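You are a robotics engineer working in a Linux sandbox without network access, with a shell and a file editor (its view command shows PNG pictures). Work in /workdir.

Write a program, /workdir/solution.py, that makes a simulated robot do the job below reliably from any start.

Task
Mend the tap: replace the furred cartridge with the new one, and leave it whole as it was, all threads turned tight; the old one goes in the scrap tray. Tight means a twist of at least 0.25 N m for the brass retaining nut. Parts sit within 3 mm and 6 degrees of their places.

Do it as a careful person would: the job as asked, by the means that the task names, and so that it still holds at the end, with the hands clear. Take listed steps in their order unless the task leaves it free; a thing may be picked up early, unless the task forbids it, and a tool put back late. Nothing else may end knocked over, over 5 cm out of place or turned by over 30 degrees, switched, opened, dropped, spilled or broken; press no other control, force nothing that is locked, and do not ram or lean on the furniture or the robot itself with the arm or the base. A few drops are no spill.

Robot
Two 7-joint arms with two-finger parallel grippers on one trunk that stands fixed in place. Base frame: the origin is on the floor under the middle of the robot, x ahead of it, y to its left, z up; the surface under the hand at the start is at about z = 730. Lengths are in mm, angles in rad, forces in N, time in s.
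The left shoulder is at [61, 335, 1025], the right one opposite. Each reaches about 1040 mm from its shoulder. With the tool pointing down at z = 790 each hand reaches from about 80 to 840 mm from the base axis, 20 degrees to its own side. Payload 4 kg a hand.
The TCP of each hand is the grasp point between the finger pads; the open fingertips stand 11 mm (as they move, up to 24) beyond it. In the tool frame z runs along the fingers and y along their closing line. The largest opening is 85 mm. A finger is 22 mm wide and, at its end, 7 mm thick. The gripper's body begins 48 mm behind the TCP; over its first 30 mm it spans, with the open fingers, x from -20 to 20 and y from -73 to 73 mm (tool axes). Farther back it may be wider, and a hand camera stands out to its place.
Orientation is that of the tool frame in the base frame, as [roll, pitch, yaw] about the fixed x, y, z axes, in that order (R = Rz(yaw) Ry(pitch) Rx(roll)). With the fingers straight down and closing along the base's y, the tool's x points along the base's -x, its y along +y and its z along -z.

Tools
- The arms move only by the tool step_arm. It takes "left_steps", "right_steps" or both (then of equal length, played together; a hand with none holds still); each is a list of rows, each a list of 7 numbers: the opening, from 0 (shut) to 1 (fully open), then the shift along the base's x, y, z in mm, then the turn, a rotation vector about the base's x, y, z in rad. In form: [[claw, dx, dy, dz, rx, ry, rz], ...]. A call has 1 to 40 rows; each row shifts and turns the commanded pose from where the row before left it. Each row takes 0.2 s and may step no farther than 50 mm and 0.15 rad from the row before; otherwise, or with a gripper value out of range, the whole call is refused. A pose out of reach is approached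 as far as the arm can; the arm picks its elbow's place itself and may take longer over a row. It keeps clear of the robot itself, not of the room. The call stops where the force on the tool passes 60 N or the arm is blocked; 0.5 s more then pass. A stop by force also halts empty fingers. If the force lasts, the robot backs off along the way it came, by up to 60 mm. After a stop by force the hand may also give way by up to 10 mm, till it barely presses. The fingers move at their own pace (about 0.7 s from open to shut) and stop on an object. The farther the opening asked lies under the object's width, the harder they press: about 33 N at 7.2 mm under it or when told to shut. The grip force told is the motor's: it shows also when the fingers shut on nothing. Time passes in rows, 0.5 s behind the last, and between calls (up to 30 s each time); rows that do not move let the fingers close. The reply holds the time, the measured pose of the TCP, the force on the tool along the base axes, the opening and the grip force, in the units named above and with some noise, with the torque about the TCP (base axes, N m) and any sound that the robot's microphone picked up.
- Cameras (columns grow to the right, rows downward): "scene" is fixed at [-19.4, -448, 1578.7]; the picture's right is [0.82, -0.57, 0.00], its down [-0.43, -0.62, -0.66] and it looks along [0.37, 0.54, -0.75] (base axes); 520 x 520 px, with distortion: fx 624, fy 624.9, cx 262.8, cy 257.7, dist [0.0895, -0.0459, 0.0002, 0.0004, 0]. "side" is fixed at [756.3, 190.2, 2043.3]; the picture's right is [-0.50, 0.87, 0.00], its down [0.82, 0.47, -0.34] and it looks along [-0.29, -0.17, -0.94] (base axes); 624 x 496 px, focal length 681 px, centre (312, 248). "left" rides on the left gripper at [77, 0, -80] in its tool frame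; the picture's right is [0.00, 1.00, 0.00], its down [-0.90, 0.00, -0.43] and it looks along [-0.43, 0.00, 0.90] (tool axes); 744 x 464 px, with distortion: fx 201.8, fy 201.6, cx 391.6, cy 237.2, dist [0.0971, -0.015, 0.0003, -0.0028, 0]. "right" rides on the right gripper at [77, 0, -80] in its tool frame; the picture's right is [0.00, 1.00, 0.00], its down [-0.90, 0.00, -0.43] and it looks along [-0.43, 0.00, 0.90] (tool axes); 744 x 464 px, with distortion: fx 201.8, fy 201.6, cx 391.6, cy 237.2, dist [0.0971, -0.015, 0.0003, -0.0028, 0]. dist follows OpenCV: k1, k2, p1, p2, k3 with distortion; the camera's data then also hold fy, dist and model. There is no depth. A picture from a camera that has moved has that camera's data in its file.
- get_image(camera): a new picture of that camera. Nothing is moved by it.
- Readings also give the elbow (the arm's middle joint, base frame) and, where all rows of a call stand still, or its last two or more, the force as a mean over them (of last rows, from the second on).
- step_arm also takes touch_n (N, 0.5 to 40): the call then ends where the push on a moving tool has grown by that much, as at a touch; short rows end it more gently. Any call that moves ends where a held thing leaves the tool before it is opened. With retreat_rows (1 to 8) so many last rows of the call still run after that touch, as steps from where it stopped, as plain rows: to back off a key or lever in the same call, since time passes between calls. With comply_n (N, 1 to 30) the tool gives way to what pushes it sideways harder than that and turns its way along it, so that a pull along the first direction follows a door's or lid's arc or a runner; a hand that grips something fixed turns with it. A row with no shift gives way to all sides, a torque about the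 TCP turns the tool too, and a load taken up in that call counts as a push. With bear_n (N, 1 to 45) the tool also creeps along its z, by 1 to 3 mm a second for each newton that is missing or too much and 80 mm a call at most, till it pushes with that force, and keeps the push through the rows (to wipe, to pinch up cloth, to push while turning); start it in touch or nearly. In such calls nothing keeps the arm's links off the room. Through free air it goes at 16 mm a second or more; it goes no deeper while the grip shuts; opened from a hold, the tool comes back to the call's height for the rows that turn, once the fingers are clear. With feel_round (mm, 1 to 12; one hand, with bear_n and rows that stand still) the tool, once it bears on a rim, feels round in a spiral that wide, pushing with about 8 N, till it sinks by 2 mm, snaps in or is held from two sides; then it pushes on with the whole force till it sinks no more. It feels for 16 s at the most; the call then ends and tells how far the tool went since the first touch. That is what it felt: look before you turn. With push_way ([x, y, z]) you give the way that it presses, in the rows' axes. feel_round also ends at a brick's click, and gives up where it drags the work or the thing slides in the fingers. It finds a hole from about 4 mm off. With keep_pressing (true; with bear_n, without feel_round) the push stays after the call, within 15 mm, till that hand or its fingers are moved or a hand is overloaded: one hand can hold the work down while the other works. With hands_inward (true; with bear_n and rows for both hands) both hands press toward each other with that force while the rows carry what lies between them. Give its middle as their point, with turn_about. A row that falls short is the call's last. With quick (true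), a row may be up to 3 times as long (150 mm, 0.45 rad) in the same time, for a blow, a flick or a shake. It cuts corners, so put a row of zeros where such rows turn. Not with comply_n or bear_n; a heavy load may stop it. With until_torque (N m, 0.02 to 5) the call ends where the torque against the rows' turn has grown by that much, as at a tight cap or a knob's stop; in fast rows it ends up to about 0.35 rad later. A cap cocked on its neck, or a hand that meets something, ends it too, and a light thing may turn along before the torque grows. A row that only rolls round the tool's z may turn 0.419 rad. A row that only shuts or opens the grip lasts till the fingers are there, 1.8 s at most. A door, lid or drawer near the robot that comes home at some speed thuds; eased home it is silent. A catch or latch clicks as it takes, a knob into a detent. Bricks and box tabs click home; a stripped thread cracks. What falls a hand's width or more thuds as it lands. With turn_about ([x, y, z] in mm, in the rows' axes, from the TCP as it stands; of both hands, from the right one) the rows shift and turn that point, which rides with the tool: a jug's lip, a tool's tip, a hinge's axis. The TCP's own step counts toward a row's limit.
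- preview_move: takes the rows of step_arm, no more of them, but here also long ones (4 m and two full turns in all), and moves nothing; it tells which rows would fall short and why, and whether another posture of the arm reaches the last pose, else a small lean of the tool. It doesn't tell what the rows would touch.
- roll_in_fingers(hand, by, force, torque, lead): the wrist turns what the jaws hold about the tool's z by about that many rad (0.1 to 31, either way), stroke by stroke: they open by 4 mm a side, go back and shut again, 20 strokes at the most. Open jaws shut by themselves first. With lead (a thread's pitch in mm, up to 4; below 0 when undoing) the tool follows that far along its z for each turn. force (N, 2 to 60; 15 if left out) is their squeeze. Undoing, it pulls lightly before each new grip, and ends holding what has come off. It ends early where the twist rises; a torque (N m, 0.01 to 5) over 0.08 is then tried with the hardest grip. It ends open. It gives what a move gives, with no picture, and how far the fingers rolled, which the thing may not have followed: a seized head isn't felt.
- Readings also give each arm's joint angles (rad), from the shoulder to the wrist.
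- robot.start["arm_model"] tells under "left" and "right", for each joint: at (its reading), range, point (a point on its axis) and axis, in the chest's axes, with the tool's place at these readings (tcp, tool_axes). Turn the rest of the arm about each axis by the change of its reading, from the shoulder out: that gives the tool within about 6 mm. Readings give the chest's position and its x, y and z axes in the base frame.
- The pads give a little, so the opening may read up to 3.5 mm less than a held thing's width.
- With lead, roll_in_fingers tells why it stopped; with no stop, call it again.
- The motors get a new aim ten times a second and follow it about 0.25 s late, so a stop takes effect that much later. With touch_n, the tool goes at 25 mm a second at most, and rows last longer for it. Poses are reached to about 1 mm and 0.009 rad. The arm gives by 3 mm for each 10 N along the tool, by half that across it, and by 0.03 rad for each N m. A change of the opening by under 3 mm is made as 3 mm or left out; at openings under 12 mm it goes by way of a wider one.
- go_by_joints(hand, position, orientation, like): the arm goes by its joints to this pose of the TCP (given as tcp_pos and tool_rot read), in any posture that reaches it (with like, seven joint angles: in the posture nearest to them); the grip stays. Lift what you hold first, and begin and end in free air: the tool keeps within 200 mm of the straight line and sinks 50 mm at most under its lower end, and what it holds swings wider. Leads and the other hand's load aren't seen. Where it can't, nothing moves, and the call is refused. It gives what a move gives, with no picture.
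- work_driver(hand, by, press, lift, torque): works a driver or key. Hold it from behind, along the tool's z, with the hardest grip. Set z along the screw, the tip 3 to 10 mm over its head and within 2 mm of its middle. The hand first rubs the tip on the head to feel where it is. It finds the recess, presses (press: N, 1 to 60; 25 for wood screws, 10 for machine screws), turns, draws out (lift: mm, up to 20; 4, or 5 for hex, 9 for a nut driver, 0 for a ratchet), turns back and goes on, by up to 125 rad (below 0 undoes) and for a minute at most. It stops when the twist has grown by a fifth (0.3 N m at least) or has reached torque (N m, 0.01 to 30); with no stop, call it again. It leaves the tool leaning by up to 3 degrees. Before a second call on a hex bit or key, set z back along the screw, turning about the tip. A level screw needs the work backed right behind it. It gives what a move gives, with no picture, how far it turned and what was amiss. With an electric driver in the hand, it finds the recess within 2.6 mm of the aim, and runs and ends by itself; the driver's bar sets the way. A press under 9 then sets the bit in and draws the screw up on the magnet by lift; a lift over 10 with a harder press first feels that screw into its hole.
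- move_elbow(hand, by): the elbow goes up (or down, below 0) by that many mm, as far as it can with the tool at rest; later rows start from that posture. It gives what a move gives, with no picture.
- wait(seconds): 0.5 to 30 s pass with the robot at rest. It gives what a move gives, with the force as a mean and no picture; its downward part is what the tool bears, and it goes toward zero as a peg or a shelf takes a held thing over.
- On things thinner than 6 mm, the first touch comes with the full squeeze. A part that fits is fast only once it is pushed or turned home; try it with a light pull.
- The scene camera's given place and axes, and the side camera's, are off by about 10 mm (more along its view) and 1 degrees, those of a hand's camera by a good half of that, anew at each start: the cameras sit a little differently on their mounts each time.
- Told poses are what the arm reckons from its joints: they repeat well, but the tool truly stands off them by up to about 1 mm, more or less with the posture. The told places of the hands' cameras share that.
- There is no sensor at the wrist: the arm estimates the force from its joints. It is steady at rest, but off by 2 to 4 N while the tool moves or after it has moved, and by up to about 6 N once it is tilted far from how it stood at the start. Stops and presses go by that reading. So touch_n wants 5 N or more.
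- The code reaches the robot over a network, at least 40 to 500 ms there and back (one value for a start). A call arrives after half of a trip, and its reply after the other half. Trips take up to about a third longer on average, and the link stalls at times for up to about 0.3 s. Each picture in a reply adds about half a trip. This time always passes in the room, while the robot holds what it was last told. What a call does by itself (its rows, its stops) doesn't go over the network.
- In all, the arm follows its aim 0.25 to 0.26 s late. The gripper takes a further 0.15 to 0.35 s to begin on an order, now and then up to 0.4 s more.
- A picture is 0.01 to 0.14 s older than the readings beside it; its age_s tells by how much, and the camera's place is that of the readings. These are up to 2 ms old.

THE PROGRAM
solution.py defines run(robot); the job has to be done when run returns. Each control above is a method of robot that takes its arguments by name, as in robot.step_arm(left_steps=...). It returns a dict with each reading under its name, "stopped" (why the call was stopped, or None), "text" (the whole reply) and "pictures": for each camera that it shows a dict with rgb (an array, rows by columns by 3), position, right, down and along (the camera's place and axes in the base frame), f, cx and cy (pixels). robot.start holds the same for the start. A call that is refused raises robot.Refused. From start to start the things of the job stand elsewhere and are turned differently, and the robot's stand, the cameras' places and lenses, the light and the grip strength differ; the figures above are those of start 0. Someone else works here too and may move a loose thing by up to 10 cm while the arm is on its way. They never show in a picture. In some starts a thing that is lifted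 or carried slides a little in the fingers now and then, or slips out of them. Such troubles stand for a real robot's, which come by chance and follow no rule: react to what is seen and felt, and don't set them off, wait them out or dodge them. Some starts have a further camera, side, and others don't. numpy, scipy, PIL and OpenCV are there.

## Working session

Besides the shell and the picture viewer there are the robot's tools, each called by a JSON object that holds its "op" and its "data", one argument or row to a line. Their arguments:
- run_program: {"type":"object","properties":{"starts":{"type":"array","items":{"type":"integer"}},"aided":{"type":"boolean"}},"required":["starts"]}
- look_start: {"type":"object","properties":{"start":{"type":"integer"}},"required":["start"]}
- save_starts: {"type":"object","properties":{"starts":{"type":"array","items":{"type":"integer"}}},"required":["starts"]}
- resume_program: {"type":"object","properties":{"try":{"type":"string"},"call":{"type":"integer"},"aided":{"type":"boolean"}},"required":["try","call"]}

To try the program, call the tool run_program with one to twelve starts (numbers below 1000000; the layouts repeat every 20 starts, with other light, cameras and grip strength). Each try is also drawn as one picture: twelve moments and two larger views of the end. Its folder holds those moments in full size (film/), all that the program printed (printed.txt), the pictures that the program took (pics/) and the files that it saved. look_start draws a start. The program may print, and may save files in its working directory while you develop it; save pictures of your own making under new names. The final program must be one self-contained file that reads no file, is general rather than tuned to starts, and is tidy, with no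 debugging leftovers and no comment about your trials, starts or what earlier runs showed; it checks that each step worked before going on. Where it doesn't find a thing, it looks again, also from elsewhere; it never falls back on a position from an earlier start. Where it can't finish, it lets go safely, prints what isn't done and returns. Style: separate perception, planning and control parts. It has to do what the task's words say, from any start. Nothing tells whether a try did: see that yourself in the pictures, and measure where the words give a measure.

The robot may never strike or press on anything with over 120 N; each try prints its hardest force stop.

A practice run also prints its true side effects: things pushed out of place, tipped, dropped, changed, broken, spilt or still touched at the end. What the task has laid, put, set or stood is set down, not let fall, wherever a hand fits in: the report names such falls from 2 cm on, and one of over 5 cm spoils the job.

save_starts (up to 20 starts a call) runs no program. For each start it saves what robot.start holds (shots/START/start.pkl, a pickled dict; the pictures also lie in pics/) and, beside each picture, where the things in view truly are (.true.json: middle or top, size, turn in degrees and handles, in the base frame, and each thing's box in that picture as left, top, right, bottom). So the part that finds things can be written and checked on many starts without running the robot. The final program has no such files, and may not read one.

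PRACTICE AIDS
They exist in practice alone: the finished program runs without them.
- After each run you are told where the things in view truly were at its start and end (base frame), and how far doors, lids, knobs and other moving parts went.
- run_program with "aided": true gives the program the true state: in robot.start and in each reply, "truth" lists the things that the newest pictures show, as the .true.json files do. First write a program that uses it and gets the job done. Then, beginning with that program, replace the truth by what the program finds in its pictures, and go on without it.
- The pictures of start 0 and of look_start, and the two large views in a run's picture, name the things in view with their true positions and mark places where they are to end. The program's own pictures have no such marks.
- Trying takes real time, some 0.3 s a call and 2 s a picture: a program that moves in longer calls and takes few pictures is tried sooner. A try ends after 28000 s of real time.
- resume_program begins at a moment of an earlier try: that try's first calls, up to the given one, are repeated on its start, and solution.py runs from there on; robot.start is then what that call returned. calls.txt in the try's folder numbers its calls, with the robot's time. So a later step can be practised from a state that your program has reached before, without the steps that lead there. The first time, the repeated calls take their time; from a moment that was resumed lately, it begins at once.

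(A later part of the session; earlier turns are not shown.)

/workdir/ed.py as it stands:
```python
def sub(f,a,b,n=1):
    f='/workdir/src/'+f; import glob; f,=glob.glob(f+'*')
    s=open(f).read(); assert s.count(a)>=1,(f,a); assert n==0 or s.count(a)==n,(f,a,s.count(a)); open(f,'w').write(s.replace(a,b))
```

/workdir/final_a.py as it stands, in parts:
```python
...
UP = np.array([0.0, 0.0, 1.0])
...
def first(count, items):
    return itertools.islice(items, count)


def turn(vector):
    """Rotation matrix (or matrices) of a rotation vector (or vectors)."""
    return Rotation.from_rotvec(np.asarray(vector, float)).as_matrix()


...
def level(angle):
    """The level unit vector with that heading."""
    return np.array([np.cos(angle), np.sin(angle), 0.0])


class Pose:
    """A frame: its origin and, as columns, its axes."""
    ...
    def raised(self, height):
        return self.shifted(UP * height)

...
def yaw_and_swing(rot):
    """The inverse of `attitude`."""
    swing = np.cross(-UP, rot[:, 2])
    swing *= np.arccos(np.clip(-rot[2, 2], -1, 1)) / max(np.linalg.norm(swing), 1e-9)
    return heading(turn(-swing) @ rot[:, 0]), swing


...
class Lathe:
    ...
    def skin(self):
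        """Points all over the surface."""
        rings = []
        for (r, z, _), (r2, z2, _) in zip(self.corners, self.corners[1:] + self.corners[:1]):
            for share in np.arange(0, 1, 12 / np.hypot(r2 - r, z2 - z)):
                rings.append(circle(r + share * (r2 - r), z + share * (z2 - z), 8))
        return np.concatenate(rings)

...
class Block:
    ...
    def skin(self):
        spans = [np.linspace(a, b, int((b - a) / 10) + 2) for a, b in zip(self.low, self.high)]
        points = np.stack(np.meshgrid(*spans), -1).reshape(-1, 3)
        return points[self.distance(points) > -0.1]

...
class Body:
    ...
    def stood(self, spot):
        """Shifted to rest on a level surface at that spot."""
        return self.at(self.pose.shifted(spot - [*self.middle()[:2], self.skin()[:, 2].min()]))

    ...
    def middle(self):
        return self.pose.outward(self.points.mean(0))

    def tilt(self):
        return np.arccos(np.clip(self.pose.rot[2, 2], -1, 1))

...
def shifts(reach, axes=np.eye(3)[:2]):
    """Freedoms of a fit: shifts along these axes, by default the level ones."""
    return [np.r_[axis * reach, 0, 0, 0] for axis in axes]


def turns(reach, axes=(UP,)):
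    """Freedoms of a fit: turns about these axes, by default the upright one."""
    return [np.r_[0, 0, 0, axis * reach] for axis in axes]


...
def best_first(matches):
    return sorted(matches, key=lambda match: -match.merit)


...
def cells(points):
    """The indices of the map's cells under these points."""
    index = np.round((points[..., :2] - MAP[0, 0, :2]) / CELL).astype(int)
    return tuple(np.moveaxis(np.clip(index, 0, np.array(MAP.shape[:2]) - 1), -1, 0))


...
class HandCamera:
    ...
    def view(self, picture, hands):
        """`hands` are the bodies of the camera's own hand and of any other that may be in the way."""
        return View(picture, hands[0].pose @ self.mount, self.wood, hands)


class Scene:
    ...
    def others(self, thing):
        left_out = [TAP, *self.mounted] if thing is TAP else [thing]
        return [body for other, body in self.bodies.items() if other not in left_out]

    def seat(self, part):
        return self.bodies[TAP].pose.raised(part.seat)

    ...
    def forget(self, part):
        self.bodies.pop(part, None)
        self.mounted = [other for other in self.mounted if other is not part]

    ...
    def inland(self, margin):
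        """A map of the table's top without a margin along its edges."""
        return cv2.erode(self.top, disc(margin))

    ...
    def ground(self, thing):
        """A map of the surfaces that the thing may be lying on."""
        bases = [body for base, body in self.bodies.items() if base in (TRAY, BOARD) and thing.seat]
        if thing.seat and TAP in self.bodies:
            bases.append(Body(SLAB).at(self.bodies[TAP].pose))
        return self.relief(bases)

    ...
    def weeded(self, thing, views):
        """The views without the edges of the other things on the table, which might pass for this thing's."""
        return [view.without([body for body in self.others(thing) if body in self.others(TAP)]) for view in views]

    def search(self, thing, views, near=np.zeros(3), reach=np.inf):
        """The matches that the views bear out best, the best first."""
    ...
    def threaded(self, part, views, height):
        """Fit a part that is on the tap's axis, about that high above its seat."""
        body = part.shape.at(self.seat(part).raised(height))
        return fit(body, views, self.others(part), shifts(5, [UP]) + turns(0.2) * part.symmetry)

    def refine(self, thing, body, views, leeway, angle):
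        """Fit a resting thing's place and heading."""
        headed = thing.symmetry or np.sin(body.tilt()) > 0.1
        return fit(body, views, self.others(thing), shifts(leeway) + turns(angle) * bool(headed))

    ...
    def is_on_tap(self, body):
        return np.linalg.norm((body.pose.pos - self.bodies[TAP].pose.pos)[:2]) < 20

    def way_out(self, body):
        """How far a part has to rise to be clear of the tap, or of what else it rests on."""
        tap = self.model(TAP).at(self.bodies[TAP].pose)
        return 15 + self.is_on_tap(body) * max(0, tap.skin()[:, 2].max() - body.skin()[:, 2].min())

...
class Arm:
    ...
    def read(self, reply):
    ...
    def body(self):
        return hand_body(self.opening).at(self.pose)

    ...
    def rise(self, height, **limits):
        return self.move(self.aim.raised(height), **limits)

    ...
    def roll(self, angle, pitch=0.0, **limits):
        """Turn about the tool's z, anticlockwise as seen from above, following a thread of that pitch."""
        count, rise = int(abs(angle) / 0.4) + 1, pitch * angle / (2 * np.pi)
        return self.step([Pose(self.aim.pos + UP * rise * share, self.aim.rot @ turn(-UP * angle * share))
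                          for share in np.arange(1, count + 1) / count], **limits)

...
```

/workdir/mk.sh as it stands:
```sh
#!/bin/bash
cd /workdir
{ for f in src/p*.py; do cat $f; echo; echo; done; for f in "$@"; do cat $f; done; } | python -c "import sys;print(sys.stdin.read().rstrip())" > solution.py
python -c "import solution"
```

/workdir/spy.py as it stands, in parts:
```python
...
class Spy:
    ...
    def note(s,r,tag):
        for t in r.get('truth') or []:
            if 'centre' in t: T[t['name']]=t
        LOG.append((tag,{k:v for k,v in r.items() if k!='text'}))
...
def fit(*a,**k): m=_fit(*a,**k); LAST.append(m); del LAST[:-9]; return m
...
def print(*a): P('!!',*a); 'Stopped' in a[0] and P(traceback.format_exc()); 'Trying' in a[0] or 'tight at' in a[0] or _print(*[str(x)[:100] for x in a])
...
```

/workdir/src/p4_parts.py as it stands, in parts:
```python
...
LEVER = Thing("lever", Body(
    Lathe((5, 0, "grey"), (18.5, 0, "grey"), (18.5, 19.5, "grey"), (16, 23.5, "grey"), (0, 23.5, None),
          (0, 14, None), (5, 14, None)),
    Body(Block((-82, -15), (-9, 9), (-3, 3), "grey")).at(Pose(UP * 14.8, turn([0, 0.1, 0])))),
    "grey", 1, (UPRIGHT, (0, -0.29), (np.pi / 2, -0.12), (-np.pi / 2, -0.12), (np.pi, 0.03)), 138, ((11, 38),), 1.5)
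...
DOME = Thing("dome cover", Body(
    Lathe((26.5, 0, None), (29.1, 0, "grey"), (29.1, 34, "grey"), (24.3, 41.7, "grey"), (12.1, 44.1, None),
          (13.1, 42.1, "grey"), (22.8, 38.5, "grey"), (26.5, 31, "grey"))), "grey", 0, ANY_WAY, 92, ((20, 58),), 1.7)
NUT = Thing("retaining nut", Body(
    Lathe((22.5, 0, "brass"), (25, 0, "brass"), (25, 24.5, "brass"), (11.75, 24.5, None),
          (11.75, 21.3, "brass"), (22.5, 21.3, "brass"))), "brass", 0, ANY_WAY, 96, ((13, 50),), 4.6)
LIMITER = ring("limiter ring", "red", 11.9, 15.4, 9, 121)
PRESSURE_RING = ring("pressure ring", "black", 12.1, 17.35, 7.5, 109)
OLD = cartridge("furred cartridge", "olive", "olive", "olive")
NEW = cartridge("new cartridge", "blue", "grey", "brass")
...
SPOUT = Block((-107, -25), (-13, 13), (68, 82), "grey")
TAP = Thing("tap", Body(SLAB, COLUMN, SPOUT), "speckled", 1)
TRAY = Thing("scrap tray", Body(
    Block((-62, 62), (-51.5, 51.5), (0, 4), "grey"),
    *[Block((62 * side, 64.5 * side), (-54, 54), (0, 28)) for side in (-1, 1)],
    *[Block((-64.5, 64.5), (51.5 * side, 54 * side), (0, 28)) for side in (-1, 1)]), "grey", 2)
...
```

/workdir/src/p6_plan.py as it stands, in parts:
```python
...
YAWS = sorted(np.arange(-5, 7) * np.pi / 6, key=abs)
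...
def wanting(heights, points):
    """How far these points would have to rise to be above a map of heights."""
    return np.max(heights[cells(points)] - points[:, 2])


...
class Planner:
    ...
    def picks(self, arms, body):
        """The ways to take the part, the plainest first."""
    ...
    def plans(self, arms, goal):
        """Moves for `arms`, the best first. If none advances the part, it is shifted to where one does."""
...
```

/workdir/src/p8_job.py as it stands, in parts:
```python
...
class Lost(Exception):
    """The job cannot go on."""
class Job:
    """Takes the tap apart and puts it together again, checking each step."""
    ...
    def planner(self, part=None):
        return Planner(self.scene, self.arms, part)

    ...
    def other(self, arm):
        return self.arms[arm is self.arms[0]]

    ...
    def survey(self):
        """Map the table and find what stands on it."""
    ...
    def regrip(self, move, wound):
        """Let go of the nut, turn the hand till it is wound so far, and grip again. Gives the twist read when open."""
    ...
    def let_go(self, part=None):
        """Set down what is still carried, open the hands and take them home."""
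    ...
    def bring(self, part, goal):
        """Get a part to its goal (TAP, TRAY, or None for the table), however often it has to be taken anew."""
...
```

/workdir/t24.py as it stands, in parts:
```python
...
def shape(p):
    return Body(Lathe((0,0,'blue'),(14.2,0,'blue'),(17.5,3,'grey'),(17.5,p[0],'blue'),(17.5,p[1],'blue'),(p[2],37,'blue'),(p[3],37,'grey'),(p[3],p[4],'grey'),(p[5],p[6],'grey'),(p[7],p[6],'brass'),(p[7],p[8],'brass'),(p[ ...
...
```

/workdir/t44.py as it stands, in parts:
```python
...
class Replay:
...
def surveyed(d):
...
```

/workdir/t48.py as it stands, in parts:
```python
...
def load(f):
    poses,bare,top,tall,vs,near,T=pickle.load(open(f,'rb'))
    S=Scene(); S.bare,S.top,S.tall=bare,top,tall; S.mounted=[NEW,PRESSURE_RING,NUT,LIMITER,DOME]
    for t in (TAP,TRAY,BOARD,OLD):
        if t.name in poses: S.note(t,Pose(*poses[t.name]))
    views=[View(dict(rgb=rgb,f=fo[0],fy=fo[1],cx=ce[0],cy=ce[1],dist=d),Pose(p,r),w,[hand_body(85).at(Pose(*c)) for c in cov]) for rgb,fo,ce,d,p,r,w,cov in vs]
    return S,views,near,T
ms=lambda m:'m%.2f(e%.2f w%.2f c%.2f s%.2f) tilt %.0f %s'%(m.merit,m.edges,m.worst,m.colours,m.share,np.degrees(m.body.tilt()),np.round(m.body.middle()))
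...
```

```bash
cd /workdir && cp -r src src_052 && python - <<'E'
from ed import sub
sub('p8','''        for _ in range(9):
            self.regrip(move, -self.STROKE / 2)
            arm.roll(self.STROKE, self.PITCH)
            height, support = arm.pose.pos[2], arm.support
            arm.rise(4)
            if arm.pose.pos[2] - height > 2.5 and support - arm.support < 5:
                return
            arm.rise(-4)
''','''        for _ in range(10):
            height, support = arm.pose.pos[2], arm.support
            arm.rise(4)
            if arm.pose.pos[2] - height > 2.5 and support - arm.support < 5:
                return
            arm.rise(-4)
            self.regrip(move, -self.STROKE / 2)
            arm.roll(self.STROKE, self.PITCH)
''')
sub('p5','''        under = (x < 0) & (np.abs(y) < SPOUT.high[1] + 6) & (z < SPOUT.high[2])
        return tap.rot[:, 0] * np.min(SPOUT.low[0] - 8 - x[under], initial=0)
''','''        end, half, side = SPOUT.low[0] - 8, SPOUT.high[1] + 6, np.sign(y.mean())
        under = (end < x) & (x < 0) & (np.abs(y) < half) & (z < SPOUT.high[2])
        if abs(y.mean()) > half:
            return tap.rot[:, 1] * side * np.max(half - side * y[under], initial=0)
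        return tap.rot[:, 0] * np.min(end - x[under], initial=0)
''')
sub('p6','''        for length, angle in itertools.product((30, 50, 75), YAWS):
            ways = np.outer([0, 0.5, 1], length * level(angle))
            halfway, put = (flat.stood(np.r_[spot[:2], min(ground[cells(spot)], heights.min() + 3)])
                            for spot in body.middle() + ways[1:])
            if (wanting(ground, halfway.skin()) > 2 or wanting(self.close, put.skin()) > 2
                    or not inland[cells(put.skin())].all()):
                continue
''','''
        def overlap(body):
            return np.mean(ground[cells(body.skin())] > body.skin()[:, 2] + 2)

        for length, angle in itertools.product((30, 50, 75), YAWS):
            ways = np.outer([0, 0.5, 1], length * level(angle))
            start, halfway, put = (flat.stood(np.r_[spot[:2], min(ground[cells(spot)], heights.min() + 3)])
                                   for spot in body.middle() + ways)
            if (overlap(halfway) > overlap(start) / 2 or wanting(self.close, put.skin()) > 2
                    or not inland[cells(put.skin())].all()):
                continue
''')
E
./mk.sh; cat > t49.py <<'E'
from t44 import *
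def place(S,centre,yaw,pitch):
    rot=turn(UP*np.radians(yaw+90))@turn([0,pitch,0]); p=LEVER.shape.points
    S.forget(LEVER); S.note(LEVER,Pose(np.array(centre)-rot@((p.min(0)+p.max(0))/2),rot))
for d,c,yaw,pitch,goal in (('runs/040_start149',(457,-165,754),-109,-0.6,TAP),('runs/040_start153',(437,-119,869),-90,-0.53,None)):
    job=surveyed(d); S=job.scene; place(S,c,yaw,pitch); b=S.bodies[LEVER]
    pl=job.planner(LEVER); print(d,'on tap',S.is_on_tap(b),'picks',len(pl.picks(job.arms,b)),'wayout',S.way_out(b))
    for m in first(4,pl.plans(job.arms,goal)): print('  ',m.arm.hand,m.width,np.round(m.pick.pos),np.round(np.r_[yaw_and_swing(m.pick.rot)][:3],2),np.round(m.put.middle()),m.final)
E
python t49.py; sed -n '340,349p' runs/052_start193/out.txt | cut -c1-200
```

```text
runs/040_start149 on tap False picks 0 wayout 15.0
   right 0 [ 482. -174.  810.] [ 0.52  0.   -0.  ] [ 506. -234.  744.] False
   right 0 [ 482. -174.  810.] [ 0.52  0.   -0.  ] [ 468. -244.  744.] False
   right 0 [ 482. -174.  810.] [ 0.52  0.   -0.  ] [ 468. -219.  744.] False
   right 0 [ 482. -174.  810.] [ 0.52  0.   -0.  ] [ 506. -234.  744.] False
runs/040_start153 on tap True picks 33 wayout 46.32205249542608
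   right 38 [ 465. -119.  897.] [-0.  0. -0.] [ 435. -258.  744.] True
   right 38 [ 465. -119.  897.] [-0.  0. -0.] [435.  18. 744.] True
   left 38 [ 465. -119.  897.] [-0.  0. -0.] [435.  18. 744.] True
   left 38 [ 465. -119.  897.] [-0.  0. -0.] [450.  45. 744.] True
  #250 pic91 advance/find/look_at/look/picture
  #251 t1671 advance/find/look_at/travel r [463.3, -83.8, 975.2] F [0.5, -1.0, -1.0] Tz -0.03 op 85.1   
  #252 pic92 advance/find/look_at/look/picture
* search lever ['m0.25(e0.25 w0.20 c0.83 s0.91) [ 464. -119.  872.]'] err [ 0.8  0.7 -1.9] tilt 0/28 34s
* examine lever True m0.15(e0.15 w0.14 c0.95 s0.61) err [-0.7  1.1 -1.4] tilt 29/28
* plan lever right [ 476. -122.  898.] [0.04 0.15 0.01] -> [ 464. -255.  730.] 0 True   0.1s
  #254 t1703 advance/approach/travel r [476.1, -122.0, 953.4] F [0.4, -1.1, -0.1] Tz 0.02 op 58.3   
  #255 pic93 advance/approach/look/picture
* follow lever True m0.45(e0.45 w0.35 c0.73 s1.00) err [-1.1  0.6 -1.4] tilt 29/28 0s
!! Trying again: there is no way to move the lever
```

```bash
cd /workdir && python - <<'E'
from ed import sub
sub('p5','''        return part.proud > 0 and np.linalg.norm(body.pose.pos - self.seat(part).pos) < 7
''','''        return part.proud > 0 and np.linalg.norm(body.pose.pos - self.seat(part).pos) < 7 and body.tilt() < 0.25
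''')
E
./mk.sh; cat > t50.py <<'E'
from t44 import *
from t48 import ms
import gc
L=pickle.load(open('runs/052_start193/log.pkl','rb'))[:260]; gc.collect()
job=Job(Replay(L)); job.survey(); S=job.scene; S.forget(LEVER)
P=[r for tag,r in L if tag.startswith('pic') and 'find' in tag]
for r in P[:40]:
    h=list(r['pictures'])[0]; arm=job.arms[h=='left']
    for a in job.arms: a.read(r['reading'])
    if abs(yaw_and_swing(arm.pose.rot)[1][1])<0.2: continue
    v=job.cameras[arm].view(r['pictures'][h],[arm.body(),job.other(arm).body()]); V=S.weeded(LEVER,[v])
    t=time.process_time()
    m=best_first(S.threaded(LEVER,V,h) for h in np.arange(0,155-LEVER.seat,12))[0]
    a=fit(m.body,V,S.others(LEVER),shifts(7,np.eye(3))+turns(0.45,np.eye(3)[:2]))
    print(np.round(arm.pose.pos),ms(m),'|',ms(a),'%.0fs'%(time.process_time()-t))
E
OMP_NUM_THREADS=1 timeout 550 python t50.py
```

```text
[ 463. -119.  980.] m0.16(e0.28 w0.12 c0.76 s1.00) tilt 0 [ 464. -120.  880.] | m0.55(e0.55 w0.43 c0.70 s1.00) tilt 30 [ 461. -121.  882.] 0s
[480.  60. 979.] m0.07(e0.07 w0.09 c0.71 s0.86) tilt 0 [ 464. -120.  873.] | m0.30(e0.38 w0.23 c0.79 s0.96) tilt 32 [ 458. -123.  878.] 0s
[ 480. -301.  980.] m0.02(e0.05 w0.02 c0.75 s0.87) tilt 0 [ 464. -120.  873.] | m0.33(e0.33 w0.32 c0.82 s0.95) tilt 31 [ 461. -121.  877.] 0s
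[480. 300. 980.] m0.00(e0.00 w0.00 c0.00 s0.00) tilt 0 [ 464. -120.  882.] | m0.00(e0.00 w0.00 c0.00 s0.00) tilt 0 [ 464. -120.  882.] 0s
```

```bash
cd /workdir && python - <<'E'
from ed import sub
sub('p5','''        bodies = []
        for match in self.search(thing, [view]):
''','''        bodies, matches = [], self.search(thing, [view])
        on_tap = [match.body for match in matches if thing.seat and self.is_on_tap(match.body)]
        for match in best_first(matches + [self.askew(thing, body, [view]) for body in on_tap[:1]]):
''')
sub('p5','''        resting, views = self.search(thing, views, near, 15), self.weeded(thing, views)
        starts = {round(match.body.tilt()): match.body for match in reversed(resting) if thing.seat}
        freedoms = shifts(7, np.eye(3)) + turns(0.45, np.eye(3)[:2])
        askew = [self.refine(thing, fit(body, views, self.others(thing), freedoms).body, views, 2, 0.1)
                 for body in starts.values()]
''','''        resting = self.search(thing, views, near, 15)
        starts = {(round(match.body.tilt()), self.is_on_tap(match.body)): match.body
                  for match in reversed(resting) if thing.seat}
        askew = [self.askew(thing, body, views) for body in starts.values()]
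''')
sub('p5','''    def follow(self, thing, view):
''','''    def askew(self, part, body, views):
        """Fit a part that may lean or hang in any way."""
        views = self.weeded(part, views)
        match = fit(body, views, self.others(part), shifts(7, np.eye(3)) + turns(0.45, np.eye(3)[:2]))
        return self.refine(part, match.body, views, 2, 0.1)

    def follow(self, thing, view):
''')
E
grep -n "#4[0-9] \|#3[5-9] " runs/052_start193/out.txt | cut -c1-110; sed -n '661,668p' runs/052_start189/out.txt | cut -c1-100; sed -n '50,58p' runs/052_start199/out.txt | cut -c1-100; sed -n '163,170p' runs/052_start196/out.txt | cut -c1-100
cat > res2.py <<'E'

def _run(robot):
    job=Job(robot); S=job.scene; T0=robot.start['time_s']
    late=T0>600
    if late:
        S.mounted=[NEW,PRESSURE_RING,NUT,LIMITER,DOME]
        spot=S.spot; S.spot=lambda th,v: True if th is NEW else spot(th,v)
    else: S.mounted=[OLD,PRESSURE_RING,NUT,LIMITER,DOME]
    job.survey()
    if late: S.note(OLD,S.bodies[TRAY].pose.raised(4))
    job.missing[LEVER]=S.seat(LEVER).pos+[-20,-20,0]
    adv=job.advance; n=[0]
    def advance(*a):
        n[0]+=1
        if n[0]>5 or time.process_time()>1500: raise Lost('enough')
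        return adv(*a)
    job.advance=advance
    try:
        job.bring(LEVER,TAP if late else None); print('done')
    except (Lost,Setback) as e: print(f'Stopped {e}')
    job.let_go()
E
./mk.sh spy.py res2.py
```

```text
42:  #35 t89 advance/take/pull l [471.9, -119.2, 895.3] F [1.0, -5.8, -19.3] Tz 0.27 op 38.1   
43:  #36 t90 advance/take/pull l [471.9, -119.3, 895.3] F [1.2, -4.3, -21.5] Tz 0.21 op 38.1   
44:  #37 t91 advance/take/pull l [471.0, -119.2, 910.5] F [-0.1, -1.4, -0.7] Tz 0.31 op 38.1  pop 
46:  #40 t96 advance/take l [471.6, -119.8, 915.3] F [0.9, -2.4, 2.6] Tz 0.07 op 37.2 DROPPED by hook  
48:  #41 t97 let_go l [472.3, -119.1, 914.3] F [0.2, -1.1, 0.4] Tz 0.28 op 51.9   
49:  #43 t98 let_go l [471.7, -118.4, 970.1] F [0.4, -0.8, -0.4] Tz -0.07 op 51.9   
50:  #44 t100 let_go/release_tap r [434.7, -286.4, 952.2] F [0.4, 1.7, -1.7] Tz -0.09 op 0.0   
51:  #45 t103 let_go/release_tap/send_home r [481.2, -334.5, 1080.1] F [-0.7, 0.9, 0.1] Tz -0.04 op 0.0   
52:  #46 t104 let_go/release_tap/send_home r [480.4, -335.3, 1080.1] F [-1.1, 0.2, 1.0] Tz 0.04 op 0.0   
53:  #47 t109 let_go/send_home l [479.6, 334.7, 1079.9] F [-0.1, -0.9, -0.7] Tz -0.04 op 51.9   
54:  #48 t110 let_go/send_home l [480.6, 335.0, 1079.8] F [-0.5, -0.5, -0.9] Tz 0.01 op 51.9   
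55:  #49 t114 advance/find/look_at/travel r [462.6, -118.7, 979.9] F [0.0, 0.0, 1.4] Tz 0.04 op 85.1   
!! DROP advance/mount/insert/travel 8 13 [493.7, -167.9, 922.3] 38.2
  #576 t945 advance/mount/insert/travel r [493.7, -167.9, 922.3] F [0.5, 1.8, -0.6] Tz -0.17 op 0.0 
!! Trying again: the right hand did not arrive (xxxxxxxxxxxxxxxxxxxxxxxxxxxxDROPPED by hook)
  #577 t946 let_go r [493.7, -167.9, 922.3] F [0.5, 1.9, -0.6] Tz -0.16 op 0.0   
  #578 t947 let_go r [493.7, -167.9, 922.3] F [0.5, 1.9, -0.6] Tz -0.17 op 14.8   
  #580 t948 let_go r [493.5, -168.3, 977.4] F [1.4, -0.3, -2.2] Tz -0.25 op 14.8   
  #581 t952 let_go/send_home r [479.8, -335.3, 1079.5] F [-0.4, 0.5, -0.6] Tz -0.13 op 14.8   
  #582 t952 let_go/send_home r [480.1, -335.0, 1080.6] F [0.6, 0.4, -0.4] Tz -0.19 op 14.8   
!! DROP advance/set_down/travel 6 13 [473.7, 48.5, 911.4] 38.1
  #45 t121 advance/set_down/travel r [473.7, 48.5, 911.4] F [0.0, -0.5, -1.7] Tz 0.13 op 0.0 DROPPED
!! Trying again: the right hand did not arrive (xxxxxxxxxxxxxxxxxxxxxxxxxxxxDROPPED by hook)
  #46 t122 let_go r [473.7, 48.5, 911.4] F [0.0, -0.4, -1.6] Tz 0.12 op 0.0   
  #47 t124 let_go r [473.7, 48.5, 911.4] F [-0.1, -0.4, -1.7] Tz 0.13 op 14.8   
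  #49 t126 let_go r [473.3, 47.8, 966.9] F [0.8, 1.1, -1.1] Tz -0.11 op 14.8   
  #50 t130 let_go/send_home r [479.7, -335.4, 1080.1] F [-1.0, 1.2, -0.1] Tz -0.11 op 14.8   
  #51 t132 let_go/send_home r [480.3, -334.5, 1080.1] F [-0.7, 0.7, 0.1] Tz -0.11 op 14.8   
  #52 t137 advance/find/look_at/travel l [473.9, 48.3, 980.2] F [-1.0, -1.3, 0.6] Tz 0.21 op 85.2   
!! Trying again: the right hand did not arrive (stopped in row 10 (right hand): the held thing left 
  #143 t282 let_go r [430.7, -70.3, 905.5] F [1.7, 0.0, -2.0] Tz -0.44 op 53.6   
  #145 t284 let_go r [430.7, -70.3, 960.6] F [1.5, -0.8, -1.9] Tz -0.36 op 53.6   
  #146 t289 let_go/send_home r [480.3, -334.4, 1080.9] F [-0.4, -1.6, -0.5] Tz -0.09 op 53.6   
  #147 t292 let_go/send_home r [479.8, -335.0, 1079.9] F [0.2, -2.8, -0.8] Tz -0.27 op 53.6   
  #148 t297 advance/find/look_at/travel r [431.1, -69.4, 980.0] F [-0.2, 0.3, -0.9] Tz -0.22 op 85.3
  #149 pic20 advance/find/look_at/look/picture
* search retaining nut ['m0.40(e0.40 w0.39 c0.68 s0.91) [431. -70. 845.]'] err [-0.2 -0.1 -1.3] tilt
```

{"op": "resume_program", "data": {
  "try": "052_start193",
  "call": 48,
  "aided": true
}}

```text
start 193: the program ran to its end; ended at 251 s after 40 calls; force stops 0; side effects: none; picture: runs/053_start193/film.png
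truly, at the start (base frame, mm): new cartridge middle [534.0, 270.0, 769.0], turned 174.0 degrees; chrome dome cover middle [481.0, -120.0, 845.0], turned -90.0 degrees; chrome tap lever middle [450.0, -120.0, 881.0], turned -90.0 degrees; scrap tray top [439.0, -395.0, 734.0], turned -100.0 degrees; spares board middle [410.0, 215.0, 734.0], turned -57.0 degrees; scrap tray middle [439.0, -395.0, 744.0], turned -100.0 degrees; mixer tap body middle [465.0, -120.0, 783.0], turned -90.0 degrees; mixer tap leaflet middle [775.0, -188.0, 863.0], turned -99.0 degrees
truly, at the end (base frame, mm): new cartridge middle [534.0, 270.0, 769.0], turned 174.0 degrees; red limiter ring middle [481.0, -120.0, 855.0], turned -90.0 degrees; chrome dome cover middle [481.0, -120.0, 845.0], turned -90.0 degrees; chrome tap lever middle [432.0, -261.0, 743.0], turned -91.0 degrees; furred cartridge middle [481.0, -120.0, 841.0], turned -90.0 degrees; scrap tray top [439.0, -395.0, 734.0], turned -100.0 degrees; scrap tray middle [439.0, -395.0, 744.0], turned -100.0 degrees; spares board middle [410.0, 215.0, 734.0], turned -57.0 degrees; mixer tap body middle [465.0, -120.0, 783.0], turned -90.0 degrees; mixer tap leaflet middle [775.0, -188.0, 863.0], turned -99.0 degrees
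done
```

{"op": "resume_program", "data": {
  "try": "052_start199",
  "call": 51,
  "aided": true
}}

```text
start 199: the program ran to its end; ended at 307 s after 44 calls; force stops 0; side effects: none; picture: runs/054_start199/film.png
truly, at the start (base frame, mm): new cartridge middle [455.0, 315.0, 777.0], turned -128.0 degrees; chrome dome cover middle [481.0, -20.0, 845.0], turned -90.0 degrees; chrome tap lever middle [450.0, -20.0, 881.0], turned -90.0 degrees; scrap tray top [464.0, -338.0, 734.0], turned -87.0 degrees; mixer tap body middle [465.0, -20.0, 783.0], turned -90.0 degrees; scrap tray middle [464.0, -338.0, 744.0], turned -87.0 degrees; mixer tap leaflet middle [737.0, -1.0, 863.0], turned -94.0 degrees; spares board middle [486.0, 294.0, 734.0], turned -109.0 degrees
truly, at the end (base frame, mm): new cartridge middle [455.0, 315.0, 777.0], turned -128.0 degrees; red limiter ring middle [481.0, -20.0, 855.0], turned -90.0 degrees; chrome dome cover middle [481.0, -20.0, 845.0], turned -90.0 degrees; chrome tap lever middle [425.0, -196.0, 743.0], turned -60.0 degrees; furred cartridge middle [481.0, -20.0, 841.0], turned -90.0 degrees; scrap tray top [464.0, -338.0, 734.0], turned -87.0 degrees; scrap tray middle [464.0, -338.0, 744.0], turned -87.0 degrees; spares board middle [486.0, 294.0, 734.0], turned -109.0 degrees
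done
```

{"op": "resume_program", "data": {
  "try": "052_start189",
  "call": 582,
  "aided": true
}}

```text
start 189: the program ran to its end; ended at 1437 s after 109 calls; force stops 0; side effects: none; picture: runs/055_start189/film.png
truly, at the start (base frame, mm): new cartridge middle [373.0, 127.0, 769.0], turned -105.0 degrees; chrome dome cover middle [531.0, -120.0, 845.0], turned -90.0 degrees; chrome tap lever middle [500.0, -120.0, 881.0], turned -90.0 degrees; scrap tray top [549.0, -430.0, 734.0], turned -100.0 degrees; spares board middle [513.0, 153.0, 734.0], turned -68.0 degrees; scrap tray middle [549.0, -430.0, 744.0], turned -100.0 degrees; mixer tap body middle [515.0, -120.0, 783.0], turned -90.0 degrees
truly, at the end (base frame, mm): new cartridge middle [531.0, -120.0, 841.0], turned -106.0 degrees; red limiter ring middle [531.0, -120.0, 855.0], turned -70.0 degrees; chrome dome cover middle [531.0, -120.0, 845.0], turned -116.0 degrees; chrome tap lever middle [478.0, 18.0, 743.0], turned -90.0 degrees; furred cartridge middle [550.0, -429.0, 773.0], turned -90.0 degrees; scrap tray top [549.0, -430.0, 734.0], turned -100.0 degrees; scrap tray middle [549.0, -430.0, 744.0], turned -100.0 degrees; mixer tap body middle [515.0, -120.0, 783.0], turned -90.0 degrees; spares board middle [513.0, 153.0, 734.0], turned -68.0 degrees
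Stopped enough
```

```bash
cd /workdir; grep '^\* plan\|^\* exam\|!!\|/drag\|^\* held\|gripped\|follow lever' runs/055_start189/out.txt | cut -c1-170
```

```text
* examine lever True m0.30(e0.42 w0.23 c0.78 s1.00) err [ 0.8  0.7 -1.4] tilt 35/34
* plan lever right [ 483. -172.  809.] [ 0.52  0.   -0.  ] -> [ 522. -238.  730.] 0 False drag  0.1s
* follow lever True m0.45(e0.45 w0.39 c0.77 s0.96) err [-0.1  0.2 -1.4] tilt 35/34 0s
* plan lever right [ 482. -172.  809.] [ 0.52  0.   -0.  ] -> [ 522. -238.  730.] 0 False drag  0.1s
  #23 t1063 advance/drag r [481.9, -173.0, 858.3] F [0.7, 1.2, 0.3] Tz -0.03 op 0.0   
  #24 t1068 advance/drag r [482.0, -172.3, 797.3] F [0.9, 0.6, 1.1] Tz -0.01 op 0.0 d): the force on the tool changed by as mu  
  #25 t1072 advance/drag r [519.2, -238.4, 775.3] F [0.6, 0.2, -0.9] Tz -0.1 op 0.0   
  #26 t1073 advance/drag r [518.7, -238.4, 830.3] F [1.3, -0.3, -1.1] Tz -0.25 op 0.0   
* examine lever True m0.58(e0.58 w0.47 c0.49 s1.00) err [ 1.6  1.6 -0.1] tilt 90/90
* plan lever right [ 499. -215.  787.] [ 0.  0. -0.] -> [ 530. -202.  749.] 90 False drag  5.0s
* follow lever True m0.50(e0.50 w0.52 c0.64 s0.61) err [ 1.4  1.4 -0.1] tilt 90/90 0s
* plan lever right [ 499. -215.  787.] [ 0.  0. -0.] -> [ 530. -202.  749.] 90 False drag  5.3s
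  #37 t1146 advance/drag r [499.1, -216.0, 837.8] F [1.1, 2.0, -1.2] Tz -0.13 op 0.0   
  #38 t1150 advance/drag r [499.4, -215.7, 792.1] F [0.6, -0.3, -1.6] Tz 0.0 op 0.0 d): the force on the tool changed by as mu  
  #39 t1152 advance/drag r [531.9, -217.8, 791.1] F [1.9, -2.5, 9.2] Tz -0.12 op 0.0   
  #40 t1153 advance/drag r [529.1, -215.5, 841.2] F [0.7, 0.2, -0.5] Tz -0.3 op 0.0   
* examine lever True m0.58(e0.58 w0.45 c0.48 s1.00) err [ 1.2  1.5 -1.1] tilt 90/90
* plan lever right [ 490. -214.  787.] [ 0.  0. -0.] -> [ 520. -201.  749.] 90 False drag  5.8s
* follow lever True m0.49(e0.49 w0.55 c0.64 s0.60) err [ 1.2  1.9 -1.1] tilt 90/90 0s
* plan lever right [ 490. -214.  787.] [ 0.  0. -0.] -> [ 517. -216.  749.] 90 False drag  5.9s
  #51 t1230 advance/drag r [490.1, -213.7, 838.0] F [0.9, 0.1, 0.2] Tz -0.04 op 0.0   
  #52 t1234 advance/drag r [490.4, -213.5, 792.0] F [1.1, 0.9, -1.6] Tz -0.06 op 0.0 d): the force on the tool changed by as mu  
  #53 t1236 advance/drag r [517.0, -227.4, 793.1] F [0.6, -0.3, 10.6] Tz -0.17 op 0.0   
  #54 t1237 advance/drag r [514.6, -227.9, 842.1] F [1.2, 0.8, -1.3] Tz -0.25 op 0.0   
* examine lever True m0.35(e0.35 w0.28 c0.57 s0.94) err [ 0.6  1.9 -1.1] tilt 90/90
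* plan lever right [ 479. -214.  787.] [ 0.  0. -0.] -> [ 503. -216.  749.] 90 False drag  5.4s
* follow lever True m0.43(e0.43 w0.48 c0.47 s0.97) err [ 0.5  2.2 -1.1] tilt 90/90 0s
* plan lever right [ 479. -214.  787.] [ 0.  0. -0.] -> [ 504. -216.  749.] 90 False drag  5.6s
  #65 t1313 advance/drag r [479.3, -214.2, 837.0] F [1.7, 1.0, -1.2] Tz 0.08 op 0.0   
  #66 t1317 advance/drag r [479.2, -213.3, 792.1] F [0.2, 0.1, -1.0] Tz -0.03 op 0.0 d): the force on the tool changed by as mu  
  #67 t1319 advance/drag r [507.0, -228.9, 793.4] F [0.8, 0.3, 8.7] Tz -0.03 op 0.0   
  #68 t1320 advance/drag r [504.4, -228.4, 843.8] F [1.5, 0.6, -2.3] Tz -0.3 op 0.0   
* examine lever True m0.78(e0.78 w0.61 c0.72 s1.00) err [1.5 0.9 0.9] tilt 178/178
* plan lever right [ 485. -249.  757.] [ 0.31 -0.   -0.  ] -> [ 450.    0. 1030.] 90 False  handover 0.3s
* follow lever True m0.76(e0.76 w0.64 c0.66 s1.00) err [1.4 0.8 0.9] tilt 178/178 0s
* plan lever right [ 485. -249.  757.] [ 0.32 -0.   -0.  ] -> [ 450.    0. 1030.] 90 False  handover 0.3s
* gripped lever True m0.71(e0.71 w0.66 c0.63 s1.00) err [1.2 0.1 0.9] tilt 178/178 moved [-1.2  0.2  0. ]
* held lever m0.29(e0.37 w0.22 c0.80 s1.00) -> m0.29(e0.37 w0.22 c0.80 s1.00) moved [0.  0.  0.8] 0.0deg err [-0.  -0.   1.1] tilt 90/90
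* held lever m0.52(e0.52 w0.60 c0.53 s1.00) -> m0.52(e0.52 w0.60 c0.53 s1.00) moved [ 0.   0.  -0.6] 0.0deg err [-0.4  0.4 -2.2] tilt 0/0
* follow lever True m0.62(e0.68 w0.47 c0.65 s1.00) err [-0.8 -0.3 -0. ] tilt 0/0 0s
!! Stopped enough
```

```bash
cd /workdir && cat mk.sh && ./mk.sh && awk 'length>120' solution.py | head; wc -l solution.py final_a.py; diff final_a.py solution.py
```

```text
#!/bin/bash
cd /workdir
{ for f in src/p*.py; do cat $f; echo; echo; done; for f in "$@"; do cat $f; done; } | python -c "import sys;print(sys.stdin.read().rstrip())" > solution.py
python -c "import solution"
  1721 solution.py
  1707 final_a.py
  3428 total
531c531
<     "grey", 1, (UPRIGHT, (np.pi / 2, -0.12), (-np.pi / 2, -0.12), (np.pi, 0.03)), 138, ((11, 38),), 1.5)
---
>     "grey", 1, (UPRIGHT, (0, -0.29), (np.pi / 2, -0.12), (-np.pi / 2, -0.12), (np.pi, 0.03)), 138, ((11, 38),), 1.5)
723a724,729
>     def askew(self, part, body, views):
>         """Fit a part that may lean or hang in any way."""
>         views = self.weeded(part, views)
>         match = fit(body, views, self.others(part), shifts(7, np.eye(3)) + turns(0.45, np.eye(3)[:2]))
>         return self.refine(part, match.body, views, 2, 0.1)
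> 
746,747c752,754
<         bodies = []
<         for match in self.search(thing, [view]):
---
>         bodies, matches = [], self.search(thing, [view])
>         on_tap = [match.body for match in matches if thing.seat and self.is_on_tap(match.body)]
>         for match in best_first(matches + [self.askew(thing, body, [view]) for body in on_tap[:1]]):
755,759c762,765
<         resting, views = self.search(thing, views, near, 15), self.weeded(thing, views)
<         starts = {round(match.body.tilt()): match.body for match in reversed(resting) if thing.seat}
<         freedoms = shifts(7, np.eye(3)) + turns(0.45, np.eye(3)[:2])
<         askew = [self.refine(thing, fit(body, views, self.others(thing), freedoms).body, views, 2, 0.1)
<                  for body in starts.values()]
---
>         resting = self.search(thing, views, near, 15)
>         starts = {(round(match.body.tilt()), self.is_on_tap(match.body)): match.body
>                   for match in reversed(resting) if thing.seat}
>         askew = [self.askew(thing, body, views) for body in starts.values()]
788c794
<         return part.proud > 0 and np.linalg.norm(body.pose.pos - self.seat(part).pos) < 7
---
>         return part.proud > 0 and np.linalg.norm(body.pose.pos - self.seat(part).pos) < 7 and body.tilt() < 0.25
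808,809c814,818
<         under = (x < 0) & (np.abs(y) < SPOUT.high[1] + 6) & (z < SPOUT.high[2])
<         return tap.rot[:, 0] * np.min(SPOUT.low[0] - 8 - x[under], initial=0)
---
>         end, half, side = SPOUT.low[0] - 8, SPOUT.high[1] + 6, np.sign(y.mean())
>         under = (end < x) & (x < 0) & (np.abs(y) < half) & (z < SPOUT.high[2])
>         if abs(y.mean()) > half:
>             return tap.rot[:, 1] * side * np.max(half - side * y[under], initial=0)
>         return tap.rot[:, 0] * np.min(end - x[under], initial=0)
1026a1036,1039
> 
>         def overlap(body):
>             return np.mean(ground[cells(body.skin())] > body.skin()[:, 2] + 2)
> 
1029,1031c1042,1044
<             halfway, put = (flat.stood(np.r_[spot[:2], min(ground[cells(spot)], heights.min() + 3)])
<                             for spot in body.middle() + ways[1:])
<             if (wanting(ground, halfway.skin()) > 2 or wanting(self.close, put.skin()) > 2
---
>             start, halfway, put = (flat.stood(np.r_[spot[:2], min(ground[cells(spot)], heights.min() + 3)])
>                                    for spot in body.middle() + ways)
>             if (overlap(halfway) > overlap(start) / 2 or wanting(self.close, put.skin()) > 2
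1468,1470c1481
<         for _ in range(9):
<             self.regrip(move, -self.STROKE / 2)
<             arm.roll(self.STROKE, self.PITCH)
---
>         for _ in range(10):
1475a1487,1488
>             self.regrip(move, -self.STROKE / 2)
>             arm.roll(self.STROKE, self.PITCH)
1571c1584
<             elif self.tighten(move):
---
>             elif (twist := self.tighten(move)) > self.TIGHT:
1573a1587
>                 print(f"The nut is tight at {twist:.2f} N m.")
1578c1592
<         """Twist the nut in small steps. Tells whether it bore the twist, judged by what letting go relieves."""
---
>         """Twist the nut in small steps. Gives the twist that it bore, judged by what letting go relieves."""
1586c1600
<         return taut - arm.twist > self.TIGHT
---
>         return taut - arm.twist
```

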